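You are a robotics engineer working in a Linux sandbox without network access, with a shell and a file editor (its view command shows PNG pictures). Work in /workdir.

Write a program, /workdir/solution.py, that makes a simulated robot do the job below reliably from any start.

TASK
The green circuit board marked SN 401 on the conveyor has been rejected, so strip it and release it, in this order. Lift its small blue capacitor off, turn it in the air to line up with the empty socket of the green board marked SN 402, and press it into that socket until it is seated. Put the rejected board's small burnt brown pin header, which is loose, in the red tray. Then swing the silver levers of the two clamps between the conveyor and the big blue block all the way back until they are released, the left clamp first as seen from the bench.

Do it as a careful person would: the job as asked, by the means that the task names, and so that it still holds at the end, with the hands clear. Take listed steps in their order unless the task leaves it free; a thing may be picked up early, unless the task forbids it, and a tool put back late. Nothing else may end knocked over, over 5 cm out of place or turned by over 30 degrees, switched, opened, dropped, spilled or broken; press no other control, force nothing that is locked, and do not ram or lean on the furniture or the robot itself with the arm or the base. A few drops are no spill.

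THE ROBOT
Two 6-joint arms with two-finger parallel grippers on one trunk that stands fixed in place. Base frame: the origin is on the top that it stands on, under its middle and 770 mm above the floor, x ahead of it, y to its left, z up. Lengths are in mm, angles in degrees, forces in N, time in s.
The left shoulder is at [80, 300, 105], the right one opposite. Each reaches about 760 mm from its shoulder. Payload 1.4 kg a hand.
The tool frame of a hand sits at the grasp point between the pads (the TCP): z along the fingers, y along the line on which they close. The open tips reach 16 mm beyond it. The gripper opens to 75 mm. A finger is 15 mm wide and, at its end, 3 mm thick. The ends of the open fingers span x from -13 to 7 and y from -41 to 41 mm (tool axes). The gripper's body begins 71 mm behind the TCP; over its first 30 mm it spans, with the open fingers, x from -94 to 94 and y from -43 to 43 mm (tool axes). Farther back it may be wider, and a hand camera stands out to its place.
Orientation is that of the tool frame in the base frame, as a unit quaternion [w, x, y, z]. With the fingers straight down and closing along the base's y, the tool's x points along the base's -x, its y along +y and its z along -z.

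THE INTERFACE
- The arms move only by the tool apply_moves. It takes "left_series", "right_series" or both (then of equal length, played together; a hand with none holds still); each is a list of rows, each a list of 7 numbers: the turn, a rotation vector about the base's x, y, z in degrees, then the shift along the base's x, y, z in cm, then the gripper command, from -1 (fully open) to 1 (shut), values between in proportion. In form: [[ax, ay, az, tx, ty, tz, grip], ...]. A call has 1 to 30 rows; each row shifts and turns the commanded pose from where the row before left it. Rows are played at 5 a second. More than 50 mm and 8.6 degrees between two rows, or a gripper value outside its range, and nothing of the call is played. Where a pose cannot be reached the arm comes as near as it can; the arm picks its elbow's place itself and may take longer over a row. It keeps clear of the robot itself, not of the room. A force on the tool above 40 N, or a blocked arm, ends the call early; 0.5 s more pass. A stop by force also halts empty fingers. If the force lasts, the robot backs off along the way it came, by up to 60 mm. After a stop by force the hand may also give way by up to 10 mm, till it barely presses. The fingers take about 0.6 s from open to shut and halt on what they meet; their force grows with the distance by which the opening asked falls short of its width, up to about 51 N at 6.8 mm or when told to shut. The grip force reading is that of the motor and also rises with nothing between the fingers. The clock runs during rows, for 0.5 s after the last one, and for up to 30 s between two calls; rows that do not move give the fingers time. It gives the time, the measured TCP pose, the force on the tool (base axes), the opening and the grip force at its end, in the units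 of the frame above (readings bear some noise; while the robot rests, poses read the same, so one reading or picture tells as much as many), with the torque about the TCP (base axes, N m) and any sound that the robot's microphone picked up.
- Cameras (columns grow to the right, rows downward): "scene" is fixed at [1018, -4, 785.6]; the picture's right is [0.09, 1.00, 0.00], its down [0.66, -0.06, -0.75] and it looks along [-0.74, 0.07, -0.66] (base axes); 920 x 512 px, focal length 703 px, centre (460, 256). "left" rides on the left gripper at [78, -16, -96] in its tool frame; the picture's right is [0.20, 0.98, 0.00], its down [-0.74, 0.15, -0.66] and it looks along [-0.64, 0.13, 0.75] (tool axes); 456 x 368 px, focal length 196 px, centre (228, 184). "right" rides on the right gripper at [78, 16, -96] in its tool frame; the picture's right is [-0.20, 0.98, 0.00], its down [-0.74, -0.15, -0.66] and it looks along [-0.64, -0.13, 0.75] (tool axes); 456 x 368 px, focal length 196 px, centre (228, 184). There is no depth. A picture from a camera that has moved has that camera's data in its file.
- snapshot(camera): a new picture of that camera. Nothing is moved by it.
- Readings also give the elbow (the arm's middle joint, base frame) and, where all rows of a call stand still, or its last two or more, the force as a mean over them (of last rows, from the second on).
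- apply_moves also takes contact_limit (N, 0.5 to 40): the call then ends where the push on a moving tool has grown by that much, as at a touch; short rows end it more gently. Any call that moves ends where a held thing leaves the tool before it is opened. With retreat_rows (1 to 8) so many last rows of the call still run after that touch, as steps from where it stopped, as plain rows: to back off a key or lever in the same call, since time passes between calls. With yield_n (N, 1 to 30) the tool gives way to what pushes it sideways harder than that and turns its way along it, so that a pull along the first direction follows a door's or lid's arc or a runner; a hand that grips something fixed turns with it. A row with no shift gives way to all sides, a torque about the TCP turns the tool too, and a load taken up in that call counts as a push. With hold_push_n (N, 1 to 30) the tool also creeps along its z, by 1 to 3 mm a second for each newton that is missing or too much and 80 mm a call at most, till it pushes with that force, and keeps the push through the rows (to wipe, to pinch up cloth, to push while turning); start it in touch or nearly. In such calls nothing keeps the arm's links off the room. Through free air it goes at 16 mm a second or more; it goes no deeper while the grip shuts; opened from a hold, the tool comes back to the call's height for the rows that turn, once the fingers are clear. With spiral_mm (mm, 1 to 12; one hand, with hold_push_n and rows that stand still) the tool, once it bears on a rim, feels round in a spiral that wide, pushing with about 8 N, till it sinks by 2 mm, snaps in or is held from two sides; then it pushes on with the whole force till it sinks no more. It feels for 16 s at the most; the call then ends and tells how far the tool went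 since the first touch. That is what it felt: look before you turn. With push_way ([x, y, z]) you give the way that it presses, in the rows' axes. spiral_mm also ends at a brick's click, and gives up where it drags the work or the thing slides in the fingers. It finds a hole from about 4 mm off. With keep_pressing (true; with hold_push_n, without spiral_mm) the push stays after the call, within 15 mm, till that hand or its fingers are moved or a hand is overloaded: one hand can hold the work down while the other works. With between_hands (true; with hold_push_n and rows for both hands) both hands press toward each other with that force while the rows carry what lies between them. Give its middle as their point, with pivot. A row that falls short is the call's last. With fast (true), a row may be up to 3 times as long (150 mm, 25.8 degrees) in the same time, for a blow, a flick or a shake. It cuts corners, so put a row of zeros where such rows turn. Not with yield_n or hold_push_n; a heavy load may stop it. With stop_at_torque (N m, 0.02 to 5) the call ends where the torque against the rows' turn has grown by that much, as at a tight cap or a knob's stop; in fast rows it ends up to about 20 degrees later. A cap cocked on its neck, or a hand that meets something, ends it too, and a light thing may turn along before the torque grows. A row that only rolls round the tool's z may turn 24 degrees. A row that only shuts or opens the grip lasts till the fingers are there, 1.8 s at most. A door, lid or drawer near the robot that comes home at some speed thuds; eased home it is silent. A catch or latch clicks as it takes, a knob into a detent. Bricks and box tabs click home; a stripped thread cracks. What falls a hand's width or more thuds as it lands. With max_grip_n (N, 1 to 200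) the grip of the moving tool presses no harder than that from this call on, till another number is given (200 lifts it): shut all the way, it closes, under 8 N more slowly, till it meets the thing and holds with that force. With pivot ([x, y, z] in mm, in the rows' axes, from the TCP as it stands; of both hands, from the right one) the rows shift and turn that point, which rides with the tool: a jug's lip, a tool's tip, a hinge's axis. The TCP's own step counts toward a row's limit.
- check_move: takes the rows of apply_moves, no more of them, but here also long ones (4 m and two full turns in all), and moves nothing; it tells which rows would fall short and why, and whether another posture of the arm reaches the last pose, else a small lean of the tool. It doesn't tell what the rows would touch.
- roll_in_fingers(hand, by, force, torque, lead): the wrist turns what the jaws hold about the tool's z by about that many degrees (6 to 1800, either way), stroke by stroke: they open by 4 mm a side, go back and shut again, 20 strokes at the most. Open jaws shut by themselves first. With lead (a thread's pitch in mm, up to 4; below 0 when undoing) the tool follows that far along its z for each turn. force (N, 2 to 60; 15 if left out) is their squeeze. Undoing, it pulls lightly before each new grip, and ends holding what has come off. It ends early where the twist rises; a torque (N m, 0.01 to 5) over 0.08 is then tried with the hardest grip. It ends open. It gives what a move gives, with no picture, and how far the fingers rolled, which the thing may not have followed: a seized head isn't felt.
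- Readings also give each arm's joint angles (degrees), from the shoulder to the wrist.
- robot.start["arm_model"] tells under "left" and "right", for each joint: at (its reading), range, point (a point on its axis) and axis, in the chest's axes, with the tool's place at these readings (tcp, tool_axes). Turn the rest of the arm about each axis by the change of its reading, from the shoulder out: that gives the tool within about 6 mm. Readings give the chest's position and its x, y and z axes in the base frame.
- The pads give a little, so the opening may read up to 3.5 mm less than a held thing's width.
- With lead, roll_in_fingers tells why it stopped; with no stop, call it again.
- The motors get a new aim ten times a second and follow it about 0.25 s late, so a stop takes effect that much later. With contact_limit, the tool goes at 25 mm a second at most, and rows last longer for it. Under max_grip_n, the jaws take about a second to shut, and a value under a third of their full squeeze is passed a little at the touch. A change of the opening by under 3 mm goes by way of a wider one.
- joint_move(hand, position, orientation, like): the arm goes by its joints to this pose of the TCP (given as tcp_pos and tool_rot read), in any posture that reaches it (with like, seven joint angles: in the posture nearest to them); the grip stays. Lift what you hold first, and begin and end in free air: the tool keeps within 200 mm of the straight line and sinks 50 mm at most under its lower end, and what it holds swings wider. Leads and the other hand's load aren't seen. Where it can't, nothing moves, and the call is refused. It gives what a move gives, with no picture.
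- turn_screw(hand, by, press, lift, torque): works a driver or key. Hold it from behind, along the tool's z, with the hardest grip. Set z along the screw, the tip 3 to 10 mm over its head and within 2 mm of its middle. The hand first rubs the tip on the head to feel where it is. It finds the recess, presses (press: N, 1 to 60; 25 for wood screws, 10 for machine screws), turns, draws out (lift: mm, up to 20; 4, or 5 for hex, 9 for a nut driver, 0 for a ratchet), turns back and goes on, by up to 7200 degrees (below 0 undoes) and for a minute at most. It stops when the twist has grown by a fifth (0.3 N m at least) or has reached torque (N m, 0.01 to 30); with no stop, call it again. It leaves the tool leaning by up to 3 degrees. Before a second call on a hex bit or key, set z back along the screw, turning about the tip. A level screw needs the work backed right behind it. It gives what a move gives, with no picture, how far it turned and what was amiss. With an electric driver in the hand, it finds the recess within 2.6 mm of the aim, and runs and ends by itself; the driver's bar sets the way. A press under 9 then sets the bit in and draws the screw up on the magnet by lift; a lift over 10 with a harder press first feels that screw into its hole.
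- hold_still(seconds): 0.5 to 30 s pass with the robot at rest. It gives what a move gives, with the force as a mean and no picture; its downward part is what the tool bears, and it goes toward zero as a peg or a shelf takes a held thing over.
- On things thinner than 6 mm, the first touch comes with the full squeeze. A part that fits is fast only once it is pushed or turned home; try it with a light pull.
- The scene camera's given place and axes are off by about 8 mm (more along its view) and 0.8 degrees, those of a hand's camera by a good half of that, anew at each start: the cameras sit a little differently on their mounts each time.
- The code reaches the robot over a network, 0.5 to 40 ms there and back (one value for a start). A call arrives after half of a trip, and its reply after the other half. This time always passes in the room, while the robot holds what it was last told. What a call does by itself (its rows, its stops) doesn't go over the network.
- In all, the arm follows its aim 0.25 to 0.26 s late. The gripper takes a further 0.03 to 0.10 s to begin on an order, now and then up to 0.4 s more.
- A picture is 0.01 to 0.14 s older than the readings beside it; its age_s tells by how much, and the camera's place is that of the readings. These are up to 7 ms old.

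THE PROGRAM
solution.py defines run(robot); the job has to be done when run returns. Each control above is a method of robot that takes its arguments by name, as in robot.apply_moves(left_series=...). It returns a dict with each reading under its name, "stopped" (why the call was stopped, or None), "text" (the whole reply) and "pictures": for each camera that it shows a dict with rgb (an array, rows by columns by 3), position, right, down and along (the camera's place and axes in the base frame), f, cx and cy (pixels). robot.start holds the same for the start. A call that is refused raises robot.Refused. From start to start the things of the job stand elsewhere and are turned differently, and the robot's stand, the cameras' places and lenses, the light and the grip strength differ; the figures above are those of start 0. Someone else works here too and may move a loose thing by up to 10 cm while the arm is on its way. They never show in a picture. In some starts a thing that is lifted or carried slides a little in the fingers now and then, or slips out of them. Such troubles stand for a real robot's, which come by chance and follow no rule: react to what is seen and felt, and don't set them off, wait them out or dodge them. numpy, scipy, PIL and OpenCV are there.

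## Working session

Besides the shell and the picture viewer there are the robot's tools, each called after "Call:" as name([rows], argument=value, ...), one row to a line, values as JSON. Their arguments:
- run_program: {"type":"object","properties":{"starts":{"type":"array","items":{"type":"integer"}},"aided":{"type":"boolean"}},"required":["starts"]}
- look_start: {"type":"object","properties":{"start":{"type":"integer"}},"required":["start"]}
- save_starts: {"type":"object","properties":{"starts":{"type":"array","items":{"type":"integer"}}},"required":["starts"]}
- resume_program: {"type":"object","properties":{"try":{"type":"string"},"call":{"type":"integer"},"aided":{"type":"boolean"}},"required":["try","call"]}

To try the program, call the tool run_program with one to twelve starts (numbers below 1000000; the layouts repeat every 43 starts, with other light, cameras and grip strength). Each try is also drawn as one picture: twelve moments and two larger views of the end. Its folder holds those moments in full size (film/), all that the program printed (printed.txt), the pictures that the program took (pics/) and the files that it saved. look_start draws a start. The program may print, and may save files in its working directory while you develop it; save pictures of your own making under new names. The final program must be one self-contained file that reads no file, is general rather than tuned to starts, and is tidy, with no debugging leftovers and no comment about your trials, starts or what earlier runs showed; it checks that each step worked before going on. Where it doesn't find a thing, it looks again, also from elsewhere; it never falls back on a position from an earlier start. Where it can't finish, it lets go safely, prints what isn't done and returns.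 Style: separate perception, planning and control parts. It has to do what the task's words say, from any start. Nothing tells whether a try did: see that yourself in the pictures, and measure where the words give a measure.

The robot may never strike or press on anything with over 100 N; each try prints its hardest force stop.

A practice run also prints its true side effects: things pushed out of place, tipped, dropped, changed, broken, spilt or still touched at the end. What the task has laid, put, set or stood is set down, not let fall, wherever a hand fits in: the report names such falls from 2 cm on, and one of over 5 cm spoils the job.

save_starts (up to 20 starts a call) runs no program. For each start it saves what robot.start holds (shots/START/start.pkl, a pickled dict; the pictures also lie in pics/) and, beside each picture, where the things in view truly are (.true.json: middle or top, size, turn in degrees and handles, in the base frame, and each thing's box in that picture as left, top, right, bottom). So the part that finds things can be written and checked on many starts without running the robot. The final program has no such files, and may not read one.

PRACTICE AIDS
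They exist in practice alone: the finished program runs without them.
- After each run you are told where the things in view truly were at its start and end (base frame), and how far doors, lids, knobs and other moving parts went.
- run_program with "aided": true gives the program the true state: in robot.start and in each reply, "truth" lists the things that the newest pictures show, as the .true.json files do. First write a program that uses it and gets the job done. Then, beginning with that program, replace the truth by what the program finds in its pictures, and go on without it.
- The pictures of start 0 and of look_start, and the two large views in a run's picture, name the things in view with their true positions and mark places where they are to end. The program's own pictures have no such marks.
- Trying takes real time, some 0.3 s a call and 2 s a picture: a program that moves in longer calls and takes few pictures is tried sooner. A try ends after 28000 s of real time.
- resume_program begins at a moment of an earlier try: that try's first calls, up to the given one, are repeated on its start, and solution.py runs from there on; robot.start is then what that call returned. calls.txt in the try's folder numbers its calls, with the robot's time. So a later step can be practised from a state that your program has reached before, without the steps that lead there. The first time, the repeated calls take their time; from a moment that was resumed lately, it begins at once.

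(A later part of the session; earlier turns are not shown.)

View /tmp/c103.png

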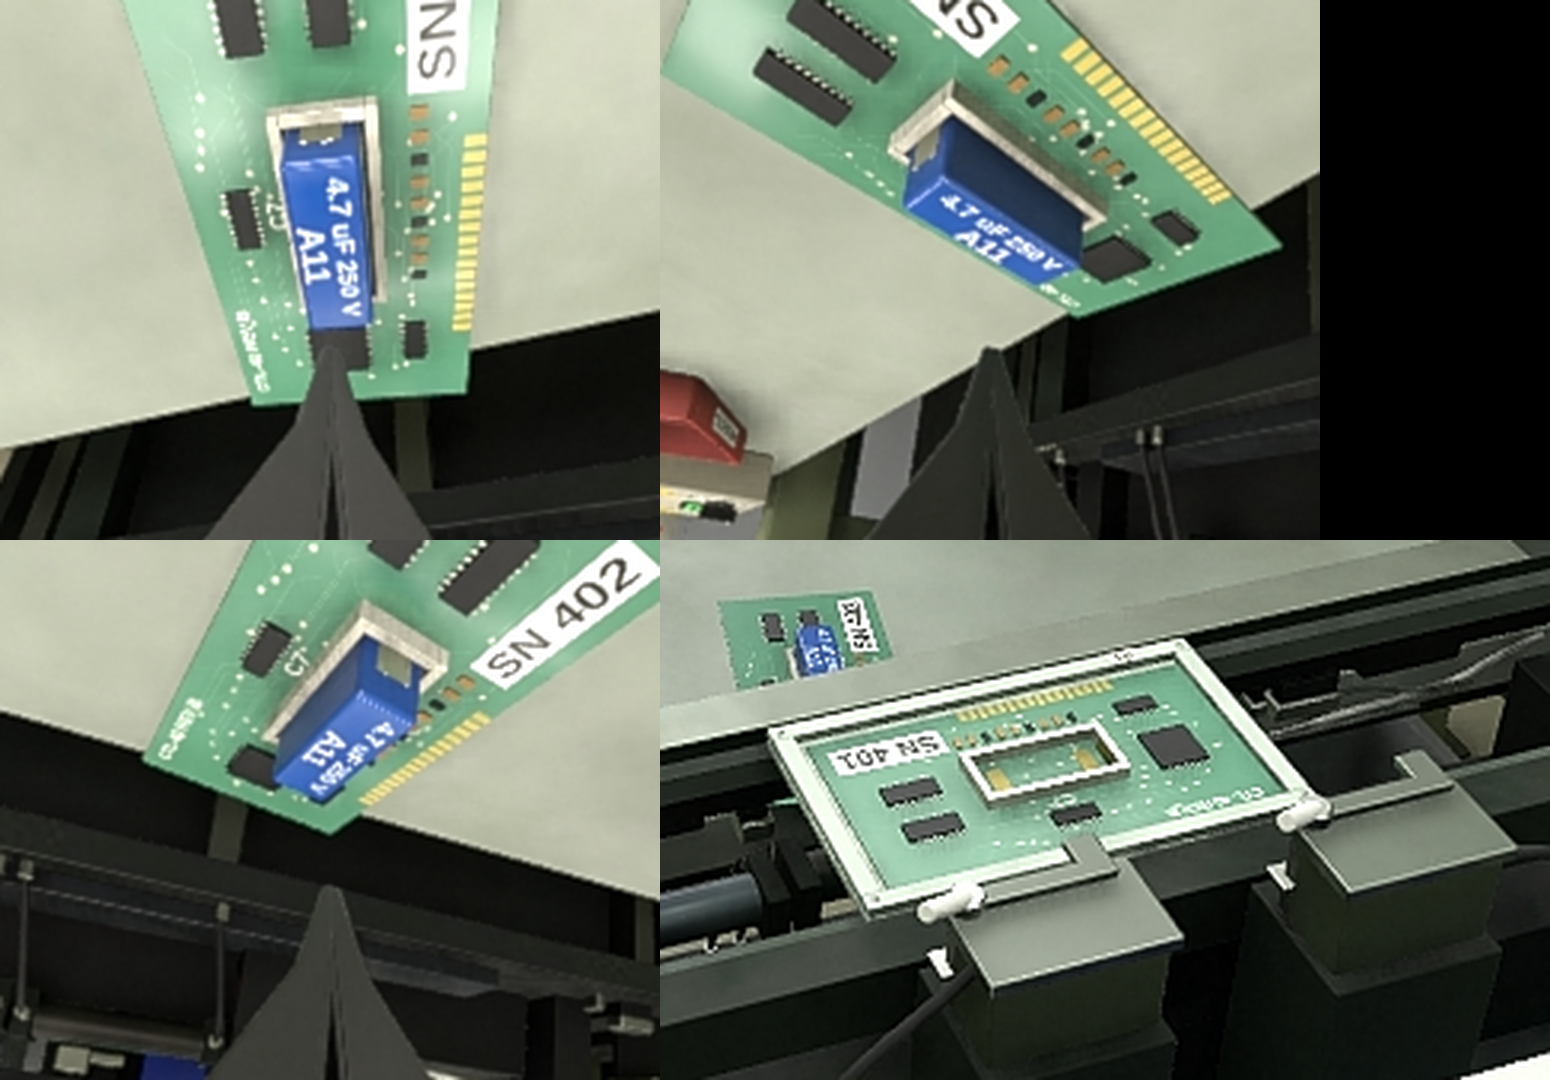

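Call:
run_program(starts=[53,54,61,65,70,73,76,78,79,80,82,43])

```text
start 53: the program ran to its end; ended at 299 s after 158 calls; force stops 0; side effects: none; picture: runs/038_start53/film.png
truly, at the start (base frame, mm): blue capacitor middle [524.0, 124.0, 174.0], turned -48.0 degrees; board SN 402 socket top [205.0, 252.0, 2.0], turned -90.0 degrees; burnt pin header middle [495.0, 124.0, 162.0], turned -90.0 degrees; reject tray middle [196.0, 29.0, 16.0], turned 82.0 degrees; left swing clamp middle [594.0, 187.0, 199.0], turned to 58.0 degrees (shut 0.0, open 58.0); right swing clamp middle [594.0, 59.0, 198.0], turned to 58.0 degrees (shut 0.0, open 58.0); board carrier middle [524.0, -376.0, 156.0], turned -90.0 degrees; board carrier middle [524.0, 124.0, 156.0], turned -90.0 degrees; circuit board middle [524.0, 124.0, 159.0], turned -90.0 degrees; circuit board middle [205.0, 252.0, 4.0], turned -90.0 degrees; board carrier middle [524.0, 659.0, 156.0], turned -90.0 degrees
truly, at the end (base frame, mm): blue capacitor middle [209.0, 256.0, 13.0], turned 90.0 degrees; board SN 402 socket top [209.0, 256.0, 2.0], turned -90.0 degrees; burnt pin header middle [197.0, 31.0, 10.0], turned -68.0 degrees; reject tray middle [196.0, 29.0, 16.0], turned 82.0 degrees; left swing clamp middle [614.0, 201.0, 199.0], turned to -0.0 degrees (shut 0.0, open 58.0); right swing clamp middle [614.0, 73.0, 198.0], turned to -0.0 degrees (shut 0.0, open 58.0); forward button middle [195.0, -640.0, 60.0], slid to -0.0 (shut 0.0, open 3.0); emergency stop switch middle [215.0, -740.0, 79.0], slid to 0.0 (shut 0.0, open 8.0); tester lid middle [150.0, 760.0, 94.0], turned to -0.0 degrees (shut 0.0, open 100.0); test button middle [-2.0, 665.0, 65.0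], slid to -0.0 (shut 0.0, open 3.0); board carrier middle [524.0, 659.0, 156.0], turned -90.0 degrees; circuit board middle [209.0, 256.0, 4.0], turned -90.0 degrees
truly, parts that move: left swing clamp turns from 0 (shut) to 58 (open) degrees: 58 at the start, -0 to 58 on the way, -0 at the end; right swing clamp turns from 0 (shut) to 58 (open) degrees: 58 at the start, -0 to 58 on the way, -0 at the end; tester lid turns from 0 (shut) to 100 (open) degrees: -0 at the start, -0 to -0 on the way, -0 at the end; tester power switch turns from 0 (shut) to 90 (open) degrees: 0 at the start, 0 to 0 on the way, 0 at the end; test button slides from 0 (shut) to 3 (open) mm: -0 at the start, -0 to -0 on the way, -0 at the end; stop button slides from 0 (shut) to 3 (open) mm: -0 at the start, -0 to -0 on the way, -0 at the end; reverse button slides from 0 (shut) to 3 (open) mm: -0 at the start, -0 to -0 on the way, -0 at the end; forward button slides from 0 (shut) to 3 (open) mm: -0 at the start, -0 to -0 on the way, -0 at the end
All steps are done.

start 54: the program ran to its end; ended at 3038 s after 1228 calls; force stops 0; side effects: header on the floor; picture: runs/038_start54/film.png
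truly, at the start (base frame, mm): blue capacitor middle [574.0, 24.0, 174.0], turned -48.0 degrees; board SN 402 socket top [113.0, 80.0, 2.0], turned -90.0 degrees; burnt pin header middle [545.0, 24.0, 162.0], turned -90.0 degrees; reject tray middle [241.0, -204.0, 16.0], turned -93.0 degrees; left swing clamp middle [644.0, 87.0, 199.0], turned to 58.0 degrees (shut 0.0, open 58.0); right swing clamp middle [644.0, -41.0, 198.0], turned to 58.0 degrees (shut 0.0, open 58.0); board carrier middle [574.0, -476.0, 156.0], turned -90.0 degrees; left clamp piston middle [618.0, 92.0, 169.0], slid to 1.6 (shut 0.0, open 4.0); board carrier middle [574.0, 559.0, 156.0], turned -90.0 degrees; circuit board middle [574.0, 24.0, 159.0], turned -90.0 degrees; board carrier middle [574.0, 24.0, 156.0], turned -90.0 degrees; circuit board middle [113.0, 80.0, 4.0], turned -90.0 degrees; tester lid middle [200.0, 660.0, 94.0], turned to -0.0 degrees (shut 0.0, open 100.0); test button middle [48.0, 565.0, 65.0], slid to -0.0 (shut 0.0, open 3.0)
truly, at the end (base frame, mm): blue capacitor middle [116.0, 77.0, 13.0], turned -90.0 degrees; board SN 402 socket top [117.0, 77.0, 2.0], turned -89.0 degrees; reject tray middle [241.0, -204.0, 16.0], turned -93.0 degrees; left swing clamp middle [644.0, 87.0, 199.0], turned to 58.0 degrees (shut 0.0, open 58.0); right swing clamp middle [644.0, -41.0, 198.0], turned to 58.0 degrees (shut 0.0, open 58.0); tester lid middle [200.0, 660.0, 94.0], turned to -0.0 degrees (shut 0.0, open 100.0); reverse button middle [245.0, -620.0, 60.0], slid to -0.0 (shut 0.0, open 3.0); test button middle [48.0, 565.0, 65.0], slid to -0.0 (shut 0.0, open 3.0); stop button middle [245.0, -680.0, 60.0], slid to -0.0 (shut 0.0, open 3.0); forward button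 middle [245.0, -740.0, 60.0], slid to -0.0 (shut 0.0, open 3.0); tester power switch middle [45.0, 750.0, 70.0], turned to 0.0 degrees (shut 0.0, open 90.0); emergency stop switch middle [265.0, -840.0, 79.0], slid to 0.0 (shut 0.0, open 8.0); board tester cord middle [207.0, 886.0, 10.0]; board carrier middle [574.0, 559.0, 156.0], turned -90.0 degrees; board tester plug middle [338.0, 930.0, 95.0], turned -90.0 degrees
truly, parts that move: left swing clamp turns from 0 (shut) to 58 (open) degrees: 58 at the start, 58 to 58 on the way, 58 at the end; right swing clamp turns from 0 (shut) to 58 (open) degrees: 58 at the start, 58 to 58 on the way, 58 at the end; left clamp piston slides from 0 (shut) to 4 (open) mm: 1.6 at the start, 1.6 to 1.6 on the way, 1.6 at the end; tester lid turns from 0 (shut) to 100 (open) degrees: -0 at the start, -0 to -0 on the way, -0 at the end; test button slides from 0 (shut) to 3 (open) mm: -0 at the start, -0 to -0 on the way, -0 at the end; tester power switch turns from 0 (shut) to 90 (open) degrees: 0 at the start, 0 to 0 on the way, 0 at the end; right socket contact slides from 0 (shut) to 2 (open) mm: -0 at the start, -0 to -0 on the way, -0 at the end; main switch turns from 0 (shut) to 90 (open) degrees: 90 at the start, 90 to 90 on the way, 90 at the end
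Trying again: the burnt pin header has left the fingers.
Trying again: the left arm was stopped: stopped in row 1 (left hand): the held thing left the tool; the commanded pose is now the measured one.
Trying again: the burnt pin header was not found.
Trying again: the burnt pin header was not found.
Trying again: the burnt pin header was not found.
Trying again: the burnt pin header was not found.
Trying again: the burnt pin header was not found.
Trying again: the burnt pin header was not found.
Trying again: the burnt pin header was not found.
Trying again: the burnt pin header was not found.
Trying again: the burnt pin header was not found.
Trying again: the burnt pin header was not found.
Trying again: the burnt pin header was not found.
Trying again: the burnt pin header was not found.
Trying again: the burnt pin header was not found.
Trying again: the burnt pin header was not found.
Trying again: the burnt pin header was not found.
Trying again: the burnt pin header was not found.
Trying again: the burnt pin header was not found.
Trying again: the burnt pin header was not found.
Trying again: the burnt pin header was not found.
Trying again: the burnt pin header was not found.
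Trying again: the burnt pin header was not found.
Trying again: the burnt pin header was not found.
Could not put the header in the red tray: it did not work in several tries.
Not done: put the header in the red tray; release the left clamp; release the right clamp.

start 61: the program ran to its end; ended at 249 s after 138 calls; force stops 0; side effects: none; picture: runs/038_start61/film.png
truly, at the start (base frame, mm): blue capacitor middle [524.0, 74.0, 174.0], turned -48.0 degrees; board SN 402 socket top [195.0, 10.0, 2.0], turned -110.0 degrees; burnt pin header middle [495.0, 74.0, 162.0], turned -90.0 degrees; reject tray middle [246.0, -212.0, 16.0], turned 81.0 degrees; left swing clamp middle [594.0, 137.0, 199.0], turned to 58.0 degrees (shut 0.0, open 58.0); right swing clamp middle [594.0, 9.0, 198.0], turned to 58.0 degrees (shut 0.0, open 58.0); board carrier middle [524.0, -426.0, 156.0], turned -90.0 degrees; left clamp piston middle [568.0, 142.0, 169.0], slid to 1.6 (shut 0.0, open 4.0); small pin header middle [625.0, -358.0, 165.0], turned -115.0 degrees; lamp switch middle [280.0, -495.0, 65.0], turned to 0.0 degrees (shut 0.0, open 90.0); small pin header middle [628.0, -382.0, 165.0], turned -68.0 degrees; circuit board middle [524.0, 74.0, 159.0], turned -90.0 degrees; board carrier middle [524.0, 74.0, 156.0], turned -90.0 degrees; small pin header middle [631.0, -406.0, 165.0], turned -71.0 degrees; small pin header middle [625.0, -430.0, 165.0], turned -74.0 degrees; main switch middle [205.0, -495.0, 65.0], turned to 90.0 degrees (shut 0.0, open 90.0)
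truly, at the end (base frame, mm): blue capacitor middle [191.0, 2.0, 13.0], turned -110.0 degrees; board SN 402 socket top [191.0, 2.0, 2.0], turned -110.0 degrees; burnt pin header middle [245.0, -218.0, 10.0], turned 170.0 degrees; reject tray middle [247.0, -213.0, 16.0], turned 81.0 degrees; left swing clamp middle [614.0, 151.0, 199.0], turned to -0.0 degrees (shut 0.0, open 58.0); right swing clamp middle [614.0, 23.0, 198.0], turned to -0.0 degrees (shut 0.0, open 58.0); reverse button middle [195.0, -570.0, 60.0], slid to -0.0 (shut 0.0, open 3.0); stop button middle [195.0, -630.0, 60.0], slid to -0.0 (shut 0.0, open 3.0); main switch middle [205.0, -495.0, 65.0], turned to 90.0 degrees (shut 0.0, open 90.0); tester lid middle [150.0, 710.0, 94.0], turned to -0.0 degrees (shut 0.0, open 100.0); forward button middle [195.0, -690.0, 60.0], slid to -0.0 (shut 0.0, open 3.0); lamp switch middle [280.0, -495.0, 65.0], turned to 0.0 degrees (shut 0.0, open 90.0); test button middle [-2.0, 615.0, 65.0], slid to -0.0 (shut 0.0, open 3.0); emergency stop switch middle [215.0, -790.0, 79.0], slid to 0.0 (shut 0.0, open 8.0); measure button middle [-43.0, -640.0, 41.0], slid to -0.0 (shut 0.0, open 3.0); board carrier middle [524.0, 609.0, 156.0], turned -90.0 degrees
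truly, parts that move: left swing clamp turns from 0 (shut) to 58 (open) degrees: 58 at the start, -0 to 58 on the way, -0 at the end; right swing clamp turns from 0 (shut) to 58 (open) degrees: 58 at the start, -0 to 58 on the way, -0 at the end; left clamp piston slides from 0 (shut) to 4 (open) mm: 1.6 at the start, -0 to 1.6 on the way, -0 at the end; lamp switch turns from 0 (shut) to 90 (open) degrees: 0 at the start, 0 to 0 on the way, 0 at the end; main switch turns from 0 (shut) to 90 (open) degrees: 90 at the start, 90 to 90 on the way, 90 at the end; tester lid turns from 0 (shut) to 100 (open) degrees: -0 at the start, -0 to -0 on the way, -0 at the end; reverse button slides from 0 (shut) to 3 (open) mm: -0 at the start, -0 to -0 on the way, -0 at the end; stop button slides from 0 (shut) to 3 (open) mm: -0 at the start, -0 to -0 on the way, -0 at the end
All steps are done.

start 65: the program ran to its end; ended at 256 s after 137 calls; force stops 0; side effects: none; picture: runs/038_start65/film.png
truly, at the start (base frame, mm): blue capacitor middle [524.0, 74.0, 174.0], turned -48.0 degrees; board SN 402 socket top [227.0, 223.0, 2.0], turned 7.0 degrees; burnt pin header middle [495.0, 74.0, 162.0], turned -90.0 degrees; reject tray middle [209.0, -93.0, 16.0], turned -16.0 degrees; left swing clamp middle [594.0, 137.0, 199.0], turned to 58.0 degrees (shut 0.0, open 58.0); right swing clamp middle [594.0, 9.0, 198.0], turned to 58.0 degrees (shut 0.0, open 58.0); board carrier middle [524.0, -426.0, 156.0], turned -90.0 degrees; circuit board middle [227.0, 223.0, 4.0], turned 7.0 degrees; left clamp piston middle [568.0, 142.0, 169.0], slid to 1.6 (shut 0.0, open 4.0); left socket contact middle [524.0, 100.0, 159.0], slid to -0.0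 (shut 0.0, open 2.0); lamp switch middle [280.0, -495.0, 65.0], turned to 0.0 degrees (shut 0.0, open 90.0); circuit board middle [524.0, 74.0, 159.0], turned -90.0 degrees; board carrier middle [524.0, 74.0, 156.0], turned -90.0 degrees; main switch middle [205.0, -495.0, 65.0], turned to 90.0 degrees (shut 0.0, open 90.0); right clamp piston middle [568.0, 15.0, 169.0], slid to 1.6 (shut 0.0, open 4.0); board carrier middle [524.0, 609.0, 156.0], turned -90.0 degrees
truly, at the end (base frame, mm): blue capacitor middle [234.0, 220.0, 13.0], turned 7.0 degrees; board SN 402 socket top [234.0, 220.0, 2.0], turned 7.0 degrees; burnt pin header middle [209.0, -93.0, 10.0], turned -174.0 degrees; reject tray middle [209.0, -93.0, 16.0], turned -16.0 degrees; left swing clamp middle [614.0, 151.0, 199.0], turned to 0.1 degrees (shut 0.0, open 58.0); right swing clamp middle [614.0, 23.0, 198.0], turned to -0.0 degrees (shut 0.0, open 58.0); main switch middle [205.0, -495.0, 65.0], turned to 90.0 degrees (shut 0.0, open 90.0); stop button middle [195.0, -630.0, 60.0], slid to -0.0 (shut 0.0, open 3.0); tester lid middle [150.0, 710.0, 94.0], turned to -0.0 degrees (shut 0.0, open 100.0); lamp switch middle [280.0, -495.0, 65.0], turned to 0.0 degrees (shut 0.0, open 90.0); forward button middle [195.0, -690.0, 60.0], slid to -0.0 (shut 0.0, open 3.0); test button middle [-2.0, 615.0, 65.0], slid to -0.0 (shut 0.0, open 3.0); emergency stop switch middle [215.0, -790.0, 79.0], slid to 0.0 (shut 0.0, open 8.0); tester power switch middle [-5.0, 800.0, 70.0], turned to 0.0 degrees (shut 0.0, open 90.0); board carrier middle [524.0, 609.0, 156.0], turned -90.0 degrees; board carrier middle [524.0, -426.0, 156.0], turned -90.0 degrees
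truly, parts that move: left swing clamp turns from 0 (shut) to 58 (open) degrees: 58 at the start, 0 to 58 on the way, 0.1 at the end; right swing clamp turns from 0 (shut) to 58 (open) degrees: 58 at the start, -0 to 58 on the way, -0 at the end; left clamp piston slides from 0 (shut) to 4 (open) mm: 1.6 at the start, -0 to 1.6 on the way, -0 at the end; left socket contact slides from 0 (shut) to 2 (open) mm: -0 at the start, -0 to -0 on the way, -0 at the end; lamp switch turns from 0 (shut) to 90 (open) degrees: 0 at the start, 0 to 0 on the way, 0 at the end; main switch turns from 0 (shut) to 90 (open) degrees: 90 at the start, 90 to 90 on the way, 90 at the end; right clamp piston slides from 0 (shut) to 4 (open) mm: 1.6 at the start, -0 to 1.6 on the way, -0 at the end; tester lid turns from 0 (shut) to 100 (open) degrees: -0 at the start, -0 to -0 on the way, -0 at the end
All steps are done.

start 70: the program ran to its end; ended at 317 s after 161 calls; force stops 0; side effects: none; picture: runs/038_start70/film.png
truly, at the start (base frame, mm): blue capacitor middle [524.0, 74.0, 174.0], turned -48.0 degrees; board SN 402 socket top [102.0, 130.0, 2.0], turned -90.0 degrees; burnt pin header middle [495.0, 74.0, 162.0], turned -90.0 degrees; reject tray middle [199.0, -114.0, 16.0], turned -135.0 degrees; left swing clamp middle [594.0, 137.0, 199.0], turned to 58.0 degrees (shut 0.0, open 58.0); right swing clamp middle [594.0, 9.0, 198.0], turned to 58.0 degrees (shut 0.0, open 58.0); board carrier middle [524.0, -426.0, 156.0], turned -90.0 degrees; left clamp piston middle [568.0, 142.0, 169.0], slid to 1.6 (shut 0.0, open 4.0); circuit board middle [524.0, 74.0, 159.0], turned -90.0 degrees; board carrier middle [524.0, 74.0, 156.0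], turned -90.0 degrees; board carrier middle [524.0, 609.0, 156.0], turned -90.0 degrees; circuit board middle [102.0, 130.0, 4.0], turned -90.0 degrees
truly, at the end (base frame, mm): blue capacitor middle [107.0, 135.0, 13.0], turned -90.0 degrees; board SN 402 socket top [107.0, 135.0, 2.0], turned -91.0 degrees; burnt pin header middle [246.0, -68.0, 10.0], turned -135.0 degrees; reject tray middle [245.0, -66.0, 16.0], turned -135.0 degrees; left swing clamp middle [614.0, 151.0, 199.0], turned to -0.0 degrees (shut 0.0, open 58.0); right swing clamp middle [614.0, 23.0, 198.0], turned to 0.1 degrees (shut 0.0, open 58.0); stop button middle [195.0, -630.0, 60.0], slid to -0.0 (shut 0.0, open 3.0); tester lid middle [150.0, 710.0, 94.0], turned to -0.0 degrees (shut 0.0, open 100.0); forward button middle [195.0, -690.0, 60.0], slid to -0.0 (shut 0.0, open 3.0); test button middle [-2.0, 615.0, 65.0], slid to -0.0 (shut 0.0, open 3.0); emergency stop switch middle [215.0, -790.0, 79.0], slid to 0.0 (shut 0.0, open 8.0); tester power switch middle [-5.0, 800.0, 70.0], turned to 0.0 degrees (shut 0.0, open 90.0); board carrier middle [524.0, 609.0, 156.0], turned -90.0 degrees; board tester cord middle [157.0, 936.0, 10.0]
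truly, parts that move: left swing clamp turns from 0 (shut) to 58 (open) degrees: 58 at the start, -0 to 58 on the way, -0 at the end; right swing clamp turns from 0 (shut) to 58 (open) degrees: 58 at the start, -0 to 58 on the way, 0.1 at the end; left clamp piston slides from 0 (shut) to 4 (open) mm: 1.6 at the start, -0 to 1.6 on the way, -0 at the end; tester lid turns from 0 (shut) to 100 (open) degrees: -0 at the start, -0 to -0 on the way, -0 at the end; test button slides from 0 (shut) to 3 (open) mm: -0 at the start, -0 to -0 on the way, -0 at the end; tester power switch turns from 0 (shut) to 90 (open) degrees: 0 at the start, 0 to 0 on the way, 0 at the end; right socket contact slides from 0 (shut) to 2 (open) mm: -0 at the start, -0 to -0 on the way, -0 at the end; reverse button slides from 0 (shut) to 3 (open) mm: -0 at the start, -0 to -0 on the way, -0 at the end
All steps are done.

start 73: the program ran to its end; ended at 243 s after 139 calls; force stops 0; side effects: none; picture: runs/038_start73/film.png
truly, at the start (base frame, mm): blue capacitor middle [574.0, 74.0, 174.0], turned -48.0 degrees; board SN 402 socket top [342.0, 96.0, 2.0], turned -64.0 degrees; burnt pin header middle [545.0, 74.0, 162.0], turned -90.0 degrees; reject tray middle [334.0, -297.0, 16.0], turned -100.0 degrees; left swing clamp middle [644.0, 137.0, 199.0], turned to 58.0 degrees (shut 0.0, open 58.0); right swing clamp middle [644.0, 9.0, 198.0], turned to 58.0 degrees (shut 0.0, open 58.0); board carrier middle [574.0, -426.0, 156.0], turned -90.0 degrees; lamp switch middle [330.0, -495.0, 65.0], turned to 0.0 degrees (shut 0.0, open 90.0); circuit board middle [342.0, 96.0, 4.0], turned -64.0 degrees; left clamp piston middle [618.0, 142.0,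 169.0], slid to 1.6 (shut 0.0, open 4.0); small pin header middle [675.0, -358.0, 165.0], turned -115.0 degrees; board carrier middle [574.0, 74.0, 156.0], turned -90.0 degrees; circuit board middle [574.0, 74.0, 159.0], turned -90.0 degrees; small pin header middle [678.0, -382.0, 165.0], turned -68.0 degrees; small pin header middle [681.0, -406.0, 165.0], turned -71.0 degrees; small pin header middle [675.0, -430.0, 165.0], turned -74.0 degrees
truly, at the end (base frame, mm): blue capacitor middle [352.0, 93.0, 13.0], turned -64.0 degrees; board SN 402 socket top [351.0, 93.0, 2.0], turned -64.0 degrees; burnt pin header middle [343.0, -301.0, 10.0], turned -165.0 degrees; reject tray middle [331.0, -298.0, 16.0], turned -100.0 degrees; left swing clamp middle [664.0, 151.0, 199.0], turned to -0.0 degrees (shut 0.0, open 58.0); right swing clamp middle [664.0, 23.0, 198.0], turned to 0.1 degrees (shut 0.0, open 58.0); reverse button middle [245.0, -570.0, 60.0], slid to -0.0 (shut 0.0, open 3.0); stop button middle [245.0, -630.0, 60.0], slid to -0.0 (shut 0.0, open 3.0); tester lid middle [200.0, 710.0, 94.0], turned to -0.0 degrees (shut 0.0, open 100.0); main switch middle [255.0, -495.0, 65.0], turned to 90.0 degrees (shut 0.0, open 90.0); test button middle [48.0, 615.0, 65.0], slid to -0.0 (shut 0.0, open 3.0); forward button middle [245.0, -690.0, 60.0], slid to -0.0 (shut 0.0, open 3.0); lamp switch middle [330.0, -495.0, 65.0], turned to 0.0 degrees (shut 0.0, open 90.0); measure button middle [7.0, -640.0, 41.0], slid to -0.0 (shut 0.0, open 3.0); emergency stop switch middle [265.0, -790.0, 79.0], slid to 0.0 (shut 0.0, open 8.0); board carrier middle [574.0, -426.0, 156.0], turned -90.0 degrees
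truly, parts that move: left swing clamp turns from 0 (shut) to 58 (open) degrees: 58 at the start, 0 to 58 on the way, -0 at the end; right swing clamp turns from 0 (shut) to 58 (open) degrees: 58 at the start, -0 to 58 on the way, 0.1 at the end; lamp switch turns from 0 (shut) to 90 (open) degrees: 0 at the start, 0 to 0 on the way, 0 at the end; left clamp piston slides from 0 (shut) to 4 (open) mm: 1.6 at the start, -0 to 1.6 on the way, -0 at the end; tester lid turns from 0 (shut) to 100 (open) degrees: -0 at the start, -0 to -0 on the way, -0 at the end; test button slides from 0 (shut) to 3 (open) mm: -0 at the start, -0 to -0 on the way, -0 at the end; reverse button slides from 0 (shut) to 3 (open) mm: -0 at the start, -0 to -0 on the way, -0 at the end; stop button slides from 0 (shut) to 3 (open) mm: -0 at the start, -0 to -0 on the way, -0 at the end
All steps are done.

start 76: the program ran to its end; ended at 256 s after 136 calls; force stops 0; side effects: none; picture: runs/038_start76/film.png
truly, at the start (base frame, mm): blue capacitor middle [574.0, 24.0, 174.0], turned -48.0 degrees; board SN 402 socket top [248.0, 66.0, 2.0], turned -79.0 degrees; burnt pin header middle [545.0, 24.0, 162.0], turned -90.0 degrees; reject tray middle [292.0, -402.0, 16.0], turned 15.0 degrees; left swing clamp middle [644.0, 87.0, 199.0], turned to 58.0 degrees (shut 0.0, open 58.0); right swing clamp middle [644.0, -41.0, 198.0], turned to 58.0 degrees (shut 0.0, open 58.0); board carrier middle [574.0, -476.0, 156.0], turned -90.0 degrees; main switch middle [255.0, -545.0, 65.0], turned to 90.0 degrees (shut 0.0, open 90.0); small pin header middle [675.0, -408.0, 165.0], turned -115.0 degrees; circuit board middle [248.0, 66.0, 4.0], turned -79.0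 degrees; small pin header middle [678.0, -432.0, 165.0], turned -68.0 degrees; board carrier middle [574.0, 559.0, 156.0], turned -90.0 degrees; small pin header middle [681.0, -456.0, 165.0], turned -71.0 degrees; board carrier middle [574.0, 24.0, 156.0], turned -90.0 degrees; circuit board middle [574.0, 24.0, 159.0], turned -90.0 degrees; small pin header middle [704.0, -412.0, 165.0], turned -77.0 degrees
truly, at the end (base frame, mm): blue capacitor middle [247.0, 59.0, 13.0], turned -80.0 degrees; board SN 402 socket top [246.0, 59.0, 2.0], turned -80.0 degrees; burnt pin header middle [288.0, -402.0, 10.0], turned -170.0 degrees; reject tray middle [292.0, -402.0, 16.0], turned 15.0 degrees; left swing clamp middle [664.0, 101.0, 199.0], turned to -0.0 degrees (shut 0.0, open 58.0); right swing clamp middle [664.0, -27.0, 198.0], turned to 0.2 degrees (shut 0.0, open 58.0); main switch middle [255.0, -545.0, 65.0], turned to 90.0 degrees (shut 0.0, open 90.0); reverse button middle [245.0, -620.0, 60.0], slid to -0.0 (shut 0.0, open 3.0); stop button middle [245.0, -680.0, 60.0], slid to -0.0 (shut 0.0, open 3.0); lamp switch middle [330.0, -545.0, 65.0], turned to 0.0 degrees (shut 0.0, open 90.0); forward button middle [245.0, -740.0, 60.0], slid to -0.0 (shut 0.0, open 3.0); measure button middle [7.0, -690.0, 41.0], slid to -0.0 (shut 0.0, open 3.0); emergency stop switch middle [265.0, -840.0, 79.0], slid to 0.0 (shut 0.0, open 8.0); board carrier middle [574.0, -476.0, 156.0], turned -90.0 degrees
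truly, parts that move: left swing clamp turns from 0 (shut) to 58 (open) degrees: 58 at the start, -0 to 58 on the way, -0 at the end; right swing clamp turns from 0 (shut) to 58 (open) degrees: 58 at the start, 0.2 to 58 on the way, 0.2 at the end; main switch turns from 0 (shut) to 90 (open) degrees: 90 at the start, 90 to 90 on the way, 90 at the end; emergency stop switch slides from 0 (shut) to 8 (open) mm: 0 at the start, 0 to 0 on the way, 0 at the end; reverse button slides from 0 (shut) to 3 (open) mm: -0 at the start, -0 to -0 on the way, -0 at the end; stop button slides from 0 (shut) to 3 (open) mm: -0 at the start, -0 to -0 on the way, -0 at the end; lamp switch turns from 0 (shut) to 90 (open) degrees: 0 at the start, 0 to 0 on the way, 0 at the end; forward button slides from 0 (shut) to 3 (open) mm: -0 at the start, -0 to -0 on the way, -0 at the end
All steps are done.

start 78: the program ran to its end; ended at 293 s after 148 calls; force stops 0; side effects: none; picture: runs/038_start78/film.png
truly, at the start (base frame, mm): blue capacitor middle [574.0, -76.0, 174.0], turned -48.0 degrees; board SN 402 socket top [243.0, 222.0, 2.0], turned -127.0 degrees; burnt pin header middle [545.0, -76.0, 162.0], turned -90.0 degrees; reject tray middle [241.0, -246.0, 16.0], turned -31.0 degrees; left swing clamp middle [644.0, -13.0, 199.0], turned to 58.0 degrees (shut 0.0, open 58.0); right swing clamp middle [644.0, -141.0, 198.0], turned to 58.0 degrees (shut 0.0, open 58.0); circuit board middle [243.0, 222.0, 4.0], turned -127.0 degrees; board carrier middle [574.0, 459.0, 156.0], turned -90.0 degrees; right clamp piston middle [618.0, -135.0, 169.0], slid to 1.6 (shut 0.0, open 4.0); board carrier middle [574.0, -76.0, 156.0], turned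 -90.0 degrees; circuit board middle [574.0, -76.0, 159.0], turned -90.0 degrees; board carrier middle [574.0, -576.0, 156.0], turned -90.0 degrees; tester lid middle [200.0, 560.0, 94.0], turned to -0.0 degrees (shut 0.0, open 100.0); small pin header middle [675.0, -508.0, 165.0], turned -115.0 degrees; lamp switch middle [330.0, -645.0, 65.0], turned to 0.0 degrees (shut 0.0, open 90.0); small pin header middle [678.0, -532.0, 165.0], turned -68.0 degrees
truly, at the end (base frame, mm): blue capacitor middle [247.0, 223.0, 13.0], turned -128.0 degrees; board SN 402 socket top [248.0, 222.0, 2.0], turned -128.0 degrees; burnt pin header middle [239.0, -242.0, 10.0], turned 0.0 degrees; reject tray middle [241.0, -246.0, 16.0], turned -31.0 degrees; left swing clamp middle [664.0, 1.0, 199.0], turned to 0.0 degrees (shut 0.0, open 58.0); right swing clamp middle [664.0, -127.0, 198.0], turned to 0.1 degrees (shut 0.0, open 58.0); tester lid middle [200.0, 560.0, 94.0], turned to -0.0 degrees (shut 0.0, open 100.0); main switch middle [255.0, -645.0, 65.0], turned to 90.0 degrees (shut 0.0, open 90.0); lamp switch middle [330.0, -645.0, 65.0], turned to 0.0 degrees (shut 0.0, open 90.0); test button middle [48.0, 465.0, 65.0], slid to -0.0 (shut 0.0, open 3.0); reverse button middle [245.0, -720.0, 60.0], slid to -0.0 (shut 0.0, open 3.0); stop button middle [245.0, -780.0, 60.0], slid to -0.0 (shut 0.0, open 3.0); board tester plug middle [338.0, 830.0, 95.0], turned -90.0 degrees; forward button middle [245.0, -840.0, 60.0], slid to -0.0 (shut 0.0, open 3.0); measure button middle [7.0, -790.0, 41.0], slid to -0.0 (shut 0.0, open 3.0); board carrier middle [574.0, -576.0, 156.0], turned -90.0 degrees
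truly, parts that move: left swing clamp turns from 0 (shut) to 58 (open) degrees: 58 at the start, -0 to 58 on the way, 0 at the end; right swing clamp turns from 0 (shut) to 58 (open) degrees: 58 at the start, -0 to 58 on the way, 0.1 at the end; right clamp piston slides from 0 (shut) to 4 (open) mm: 1.6 at the start, -0 to 1.6 on the way, -0 at the end; tester lid turns from 0 (shut) to 100 (open) degrees: -0 at the start, -0 to -0 on the way, -0 at the end; lamp switch turns from 0 (shut) to 90 (open) degrees: 0 at the start, 0 to 0 on the way, 0 at the end; test button slides from 0 (shut) to 3 (open) mm: -0 at the start, -0 to -0 on the way, -0 at the end; reverse button slides from 0 (shut) to 3 (open) mm: -0 at the start, -0 to -0 on the way, -0 at the end; stop button slides from 0 (shut) to 3 (open) mm: -0 at the start, -0 to -0 on the way, -0 at the end
All steps are done.

start 79: the program ran to its end; ended at 271 s after 146 calls; force stops 0; side effects: none; picture: runs/038_start79/film.png
truly, at the start (base frame, mm): blue capacitor middle [524.0, 74.0, 174.0], turned -48.0 degrees; board SN 402 socket top [188.0, 68.0, 2.0], turned -112.0 degrees; burnt pin header middle [495.0, 74.0, 162.0], turned -90.0 degrees; reject tray middle [220.0, -148.0, 16.0], turned -32.0 degrees; left swing clamp middle [594.0, 137.0, 199.0], turned to 58.0 degrees (shut 0.0, open 58.0); right swing clamp middle [594.0, 9.0, 198.0], turned to 58.0 degrees (shut 0.0, open 58.0); board carrier middle [524.0, -426.0, 156.0], turned -90.0 degrees; left clamp piston middle [568.0, 142.0, 169.0], slid to 1.6 (shut 0.0, open 4.0); lamp switch middle [280.0, -495.0, 65.0], turned to 0.0 degrees (shut 0.0, open 90.0); circuit board middle [524.0, 74.0, 159.0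], turned -90.0 degrees; board carrier middle [524.0, 74.0, 156.0], turned -90.0 degrees; main switch middle [205.0, -495.0, 65.0], turned to 90.0 degrees (shut 0.0, open 90.0); circuit board middle [188.0, 68.0, 4.0], turned -112.0 degrees; board carrier middle [524.0, 609.0, 156.0], turned -90.0 degrees; reverse button middle [195.0, -570.0, 60.0], slid to -0.0 (shut 0.0, open 3.0)
truly, at the end (base frame, mm): blue capacitor middle [183.0, 65.0, 13.0], turned -112.0 degrees; board SN 402 socket top [183.0, 65.0, 2.0], turned -112.0 degrees; burnt pin header middle [218.0, -150.0, 10.0], turned 147.0 degrees; reject tray middle [220.0, -148.0, 16.0], turned -32.0 degrees; left swing clamp middle [614.0, 151.0, 199.0], turned to -0.0 degrees (shut 0.0, open 58.0); right swing clamp middle [614.0, 23.0, 198.0], turned to 0.1 degrees (shut 0.0, open 58.0); reverse button middle [195.0, -570.0, 60.0], slid to -0.0 (shut 0.0, open 3.0); main switch middle [205.0, -495.0, 65.0], turned to 90.0 degrees (shut 0.0, open 90.0); stop button middle [195.0, -630.0, 60.0], slid to -0.0 (shut 0.0, open 3.0); tester lid middle [150.0, 710.0, 94.0], turned to -0.0 degrees (shut 0.0, open 100.0); lamp switch middle [280.0, -495.0, 65.0], turned to 0.0 degrees (shut 0.0, open 90.0); forward button middle [195.0, -690.0, 60.0], slid to -0.0 (shut 0.0, open 3.0); test button middle [-2.0, 615.0, 65.0], slid to -0.0 (shut 0.0, open 3.0); emergency stop switch middle [215.0, -790.0, 79.0], slid to 0.0 (shut 0.0, open 8.0); measure button middle [-43.0, -640.0, 41.0], slid to -0.0 (shut 0.0, open 3.0); tester power switch middle [-5.0, 800.0, 70.0], turned to 0.0 degrees (shut 0.0, open 90.0)
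truly, parts that move: left swing clamp turns from 0 (shut) to 58 (open) degrees: 58 at the start, -0 to 58 on the way, -0 at the end; right swing clamp turns from 0 (shut) to 58 (open) degrees: 58 at the start, -0 to 58 on the way, 0.1 at the end; left clamp piston slides from 0 (shut) to 4 (open) mm: 1.6 at the start, -0 to 1.6 on the way, -0 at the end; lamp switch turns from 0 (shut) to 90 (open) degrees: 0 at the start, 0 to 0 on the way, 0 at the end; main switch turns from 0 (shut) to 90 (open) degrees: 90 at the start, 90 to 90 on the way, 90 at the end; reverse button slides from 0 (shut) to 3 (open) mm: -0 at the start, -0 to -0 on the way, -0 at the end; tester lid turns from 0 (shut) to 100 (open) degrees: -0 at the start, -0 to -0 on the way, -0 at the end; tester power switch turns from 0 (shut) to 90 (open) degrees: 0 at the start, 0 to 0 on the way, 0 at the end
All steps are done.

start 80: the program ran to its end; ended at 259 s after 146 calls; force stops 0; side effects: none; picture: runs/038_start80/film.png
truly, at the start (base frame, mm): blue capacitor middle [524.0, 74.0, 174.0], turned -48.0 degrees; board SN 402 socket top [275.0, 121.0, 2.0], turned -98.0 degrees; burnt pin header middle [495.0, 74.0, 162.0], turned -90.0 degrees; reject tray middle [270.0, -239.0, 16.0], turned -132.0 degrees; left swing clamp middle [594.0, 137.0, 199.0], turned to 58.0 degrees (shut 0.0, open 58.0); right swing clamp middle [594.0, 9.0, 198.0], turned to 58.0 degrees (shut 0.0, open 58.0); board carrier middle [524.0, -426.0, 156.0], turned -90.0 degrees; left clamp piston middle [568.0, 142.0, 169.0], slid to 1.6 (shut 0.0, open 4.0); lamp switch middle [280.0, -495.0, 65.0], turned to 0.0 degrees (shut 0.0, open 90.0); circuit board middle [275.0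, 121.0, 4.0], turned -98.0 degrees; circuit board middle [524.0, 74.0, 159.0], turned -90.0 degrees; board carrier middle [524.0, 74.0, 156.0], turned -90.0 degrees; main switch middle [205.0, -495.0, 65.0], turned to 90.0 degrees (shut 0.0, open 90.0); right clamp piston middle [568.0, 15.0, 169.0], slid to 1.6 (shut 0.0, open 4.0); board carrier middle [524.0, 609.0, 156.0], turned -90.0 degrees
truly, at the end (base frame, mm): blue capacitor middle [269.0, 116.0, 13.0], turned -98.0 degrees; board SN 402 socket top [269.0, 116.0, 2.0], turned -98.0 degrees; burnt pin header middle [271.0, -243.0, 10.0], turned -162.0 degrees; reject tray middle [270.0, -239.0, 16.0], turned -132.0 degrees; left swing clamp middle [614.0, 151.0, 199.0], turned to -0.0 degrees (shut 0.0, open 58.0); right swing clamp middle [614.0, 23.0, 198.0], turned to 0.7 degrees (shut 0.0, open 58.0); main switch middle [205.0, -495.0, 65.0], turned to 90.0 degrees (shut 0.0, open 90.0); stop button middle [195.0, -630.0, 60.0], slid to -0.0 (shut 0.0, open 3.0); tester lid middle [150.0, 710.0, 94.0], turned to -0.0 degrees (shut 0.0, open 100.0); lamp switch middle [280.0, -495.0, 65.0], turned to 0.0 degrees (shut 0.0, open 90.0); forward button middle [195.0, -690.0, 60.0], slid to -0.0 (shut 0.0, open 3.0); test button middle [-2.0, 615.0, 65.0], slid to -0.0 (shut 0.0, open 3.0); emergency stop switch middle [215.0, -790.0, 79.0], slid to 0.0 (shut 0.0, open 8.0); tester power switch middle [-5.0, 800.0, 70.0], turned to 0.0 degrees (shut 0.0, open 90.0); board carrier middle [524.0, 609.0, 156.0], turned -90.0 degrees; board carrier middle [524.0, -426.0, 156.0], turned -90.0 degrees
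truly, parts that move: left swing clamp turns from 0 (shut) to 58 (open) degrees: 58 at the start, -0 to 58 on the way, -0 at the end; right swing clamp turns from 0 (shut) to 58 (open) degrees: 58 at the start, 0.6 to 58 on the way, 0.7 at the end; left clamp piston slides from 0 (shut) to 4 (open) mm: 1.6 at the start, -0 to 1.6 on the way, -0 at the end; lamp switch turns from 0 (shut) to 90 (open) degrees: 0 at the start, 0 to 0 on the way, 0 at the end; main switch turns from 0 (shut) to 90 (open) degrees: 90 at the start, 90 to 90 on the way, 90 at the end; right clamp piston slides from 0 (shut) to 4 (open) mm: 1.6 at the start, -0 to 1.6 on the way, -0 at the end; tester lid turns from 0 (shut) to 100 (open) degrees: -0 at the start, -0 to -0 on the way, -0 at the end; tester power switch turns from 0 (shut) to 90 (open) degrees: 0 at the start, 0 to 0 on the way, 0 at the end
Trying again: the burnt pin header is not where it was.
All steps are done.

start 82: the program ran to its end; ended at 280 s after 149 calls; force stops 0; side effects: none; picture: runs/038_start82/film.png
truly, at the start (base frame, mm): blue capacitor middle [574.0, 24.0, 174.0], turned -48.0 degrees; board SN 402 socket top [337.0, 307.0, 2.0], turned -128.0 degrees; burnt pin header middle [545.0, 24.0, 162.0], turned -90.0 degrees; reject tray middle [302.0, -40.0, 16.0], turned -99.0 degrees; left swing clamp middle [644.0, 87.0, 199.0], turned to 58.0 degrees (shut 0.0, open 58.0); right swing clamp middle [644.0, -41.0, 198.0], turned to 58.0 degrees (shut 0.0, open 58.0); left socket contact middle [353.0, 327.0, 4.0], slid to -0.0 (shut 0.0, open 2.0); circuit board middle [337.0, 307.0, 4.0], turned -128.0 degrees; board carrier middle [574.0, -476.0, 156.0], turned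 -90.0 degrees; board carrier middle [574.0, 559.0, 156.0], turned -90.0 degrees; circuit board middle [574.0, 24.0, 159.0], turned -90.0 degrees; board carrier middle [574.0, 24.0, 156.0], turned -90.0 degrees; tester lid middle [200.0, 660.0, 94.0], turned to -0.0 degrees (shut 0.0, open 100.0)
truly, at the end (base frame, mm): blue capacitor middle [340.0, 315.0, 13.0], turned 52.0 degrees; board SN 402 socket top [339.0, 315.0, 2.0], turned -128.0 degrees; burnt pin header middle [305.0, -40.0, 10.0], turned -98.0 degrees; reject tray middle [302.0, -40.0, 16.0], turned -99.0 degrees; left swing clamp middle [664.0, 101.0, 199.0], turned to -0.0 degrees (shut 0.0, open 58.0); right swing clamp middle [664.0, -27.0, 198.0], turned to -0.0 degrees (shut 0.0, open 58.0); tester lid middle [200.0, 660.0, 94.0], turned to -0.0 degrees (shut 0.0, open 100.0); test button middle [48.0, 565.0, 65.0], slid to -0.0 (shut 0.0, open 3.0); stop button middle [245.0, -680.0, 60.0], slid to -0.0 (shut 0.0, open 3.0); forward button middle [245.0, -740.0, 60.0], slid to -0.0 (shut 0.0, open 3.0); tester power switch middle [45.0, 750.0, 70.0], turned to 0.0 degrees (shut 0.0, open 90.0); emergency stop switch middle [265.0, -840.0, 79.0], slid to 0.0 (shut 0.0, open 8.0); circuit board middle [339.0, 315.0, 4.0], turned -128.0 degrees; board carrier middle [574.0, 559.0, 156.0], turned -90.0 degrees
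truly, parts that move: left swing clamp turns from 0 (shut) to 58 (open) degrees: 58 at the start, -0 to 58 on the way, -0 at the end; right swing clamp turns from 0 (shut) to 58 (open) degrees: 58 at the start, -0 to 58 on the way, -0 at the end; left socket contact slides from 0 (shut) to 2 (open) mm: -0 at the start, -0 to -0 on the way, -0 at the end; tester lid turns from 0 (shut) to 100 (open) degrees: -0 at the start, -0 to -0 on the way, -0 at the end; test button slides from 0 (shut) to 3 (open) mm: -0 at the start, -0 to -0 on the way, -0 at the end; tester power switch turns from 0 (shut) to 90 (open) degrees: 0 at the start, 0 to 0 on the way, 0 at the end; main switch turns from 0 (shut) to 90 (open) degrees: 90 at the start, 90 to 90 on the way, 90 at the end; reverse button slides from 0 (shut) to 3 (open) mm: -0 at the start, -0 to -0 on the way, -0 at the end
All steps are done.

start 43: the program ran to its end; ended at 256 s after 141 calls; force stops 0; side effects: none; picture: runs/038_start43/film.png
truly, at the start (base frame, mm): blue capacitor middle [524.0, 124.0, 174.0], turned -48.0 degrees; board SN 402 socket top [242.0, 121.0, 2.0], turned 53.0 degrees; burnt pin header middle [495.0, 124.0, 162.0], turned -90.0 degrees; reject tray middle [192.0, -149.0, 16.0], turned -32.0 degrees; left swing clamp middle [594.0, 187.0, 199.0], turned to 58.0 degrees (shut 0.0, open 58.0); right swing clamp middle [594.0, 59.0, 198.0], turned to 58.0 degrees (shut 0.0, open 58.0); board carrier middle [524.0, -376.0, 156.0], turned -90.0 degrees; left clamp piston middle [568.0, 192.0, 169.0], slid to 1.6 (shut 0.0, open 4.0); board carrier middle [524.0, 124.0, 156.0], turned -90.0 degrees; circuit board middle [524.0, 124.0, 159.0], turned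 -90.0 degrees; circuit board middle [242.0, 121.0, 4.0], turned 53.0 degrees; reverse button middle [195.0, -520.0, 60.0], slid to -0.0 (shut 0.0, open 3.0); board carrier middle [524.0, 659.0, 156.0], turned -90.0 degrees
truly, at the end (base frame, mm): blue capacitor middle [233.0, 120.0, 13.0], turned -128.0 degrees; board SN 402 socket top [233.0, 120.0, 2.0], turned 51.0 degrees; burnt pin header middle [187.0, -151.0, 10.0], turned 177.0 degrees; reject tray middle [192.0, -149.0, 16.0], turned -32.0 degrees; left swing clamp middle [614.0, 201.0, 199.0], turned to -0.0 degrees (shut 0.0, open 58.0); right swing clamp middle [614.0, 73.0, 198.0], turned to 0.1 degrees (shut 0.0, open 58.0); reverse button middle [195.0, -520.0, 60.0], slid to -0.0 (shut 0.0, open 3.0); forward button middle [195.0, -640.0, 60.0], slid to -0.0 (shut 0.0, open 3.0); main switch middle [205.0, -445.0, 65.0], turned to 90.0 degrees (shut 0.0, open 90.0); emergency stop switch middle [215.0, -740.0, 79.0], slid to 0.0 (shut 0.0, open 8.0); tester lid middle [150.0, 760.0, 94.0], turned to -0.0 degrees (shut 0.0, open 100.0); lamp switch middle [280.0, -445.0, 65.0], turned to 0.0 degrees (shut 0.0, open 90.0); test button middle [-2.0, 665.0, 65.0], slid to -0.0 (shut 0.0, open 3.0); measure button middle [-43.0, -590.0, 41.0], slid to -0.0 (shut 0.0, open 3.0); tester power switch middle [-5.0, 850.0, 70.0], turned to 0.0 degrees (shut 0.0, open 90.0); board carrier middle [524.0, 659.0, 156.0], turned -90.0 degrees
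truly, parts that move: left swing clamp turns from 0 (shut) to 58 (open) degrees: 58 at the start, 0 to 58 on the way, -0 at the end; right swing clamp turns from 0 (shut) to 58 (open) degrees: 58 at the start, -0 to 58 on the way, 0.1 at the end; left clamp piston slides from 0 (shut) to 4 (open) mm: 1.6 at the start, -0 to 1.6 on the way, -0 at the end; reverse button slides from 0 (shut) to 3 (open) mm: -0 at the start, -0 to -0 on the way, -0 at the end; tester lid turns from 0 (shut) to 100 (open) degrees: -0 at the start, -0 to -0 on the way, -0 at the end; test button slides from 0 (shut) to 3 (open) mm: -0 at the start, -0 to -0 on the way, -0 at the end; tester power switch turns from 0 (shut) to 90 (open) degrees: 0 at the start, 0 to 0 on the way, 0 at the end; measure button slides from 0 (shut) to 3 (open) mm: -0 at the start, -0 to -0 on the way, -0 at the end
All steps are done.
```

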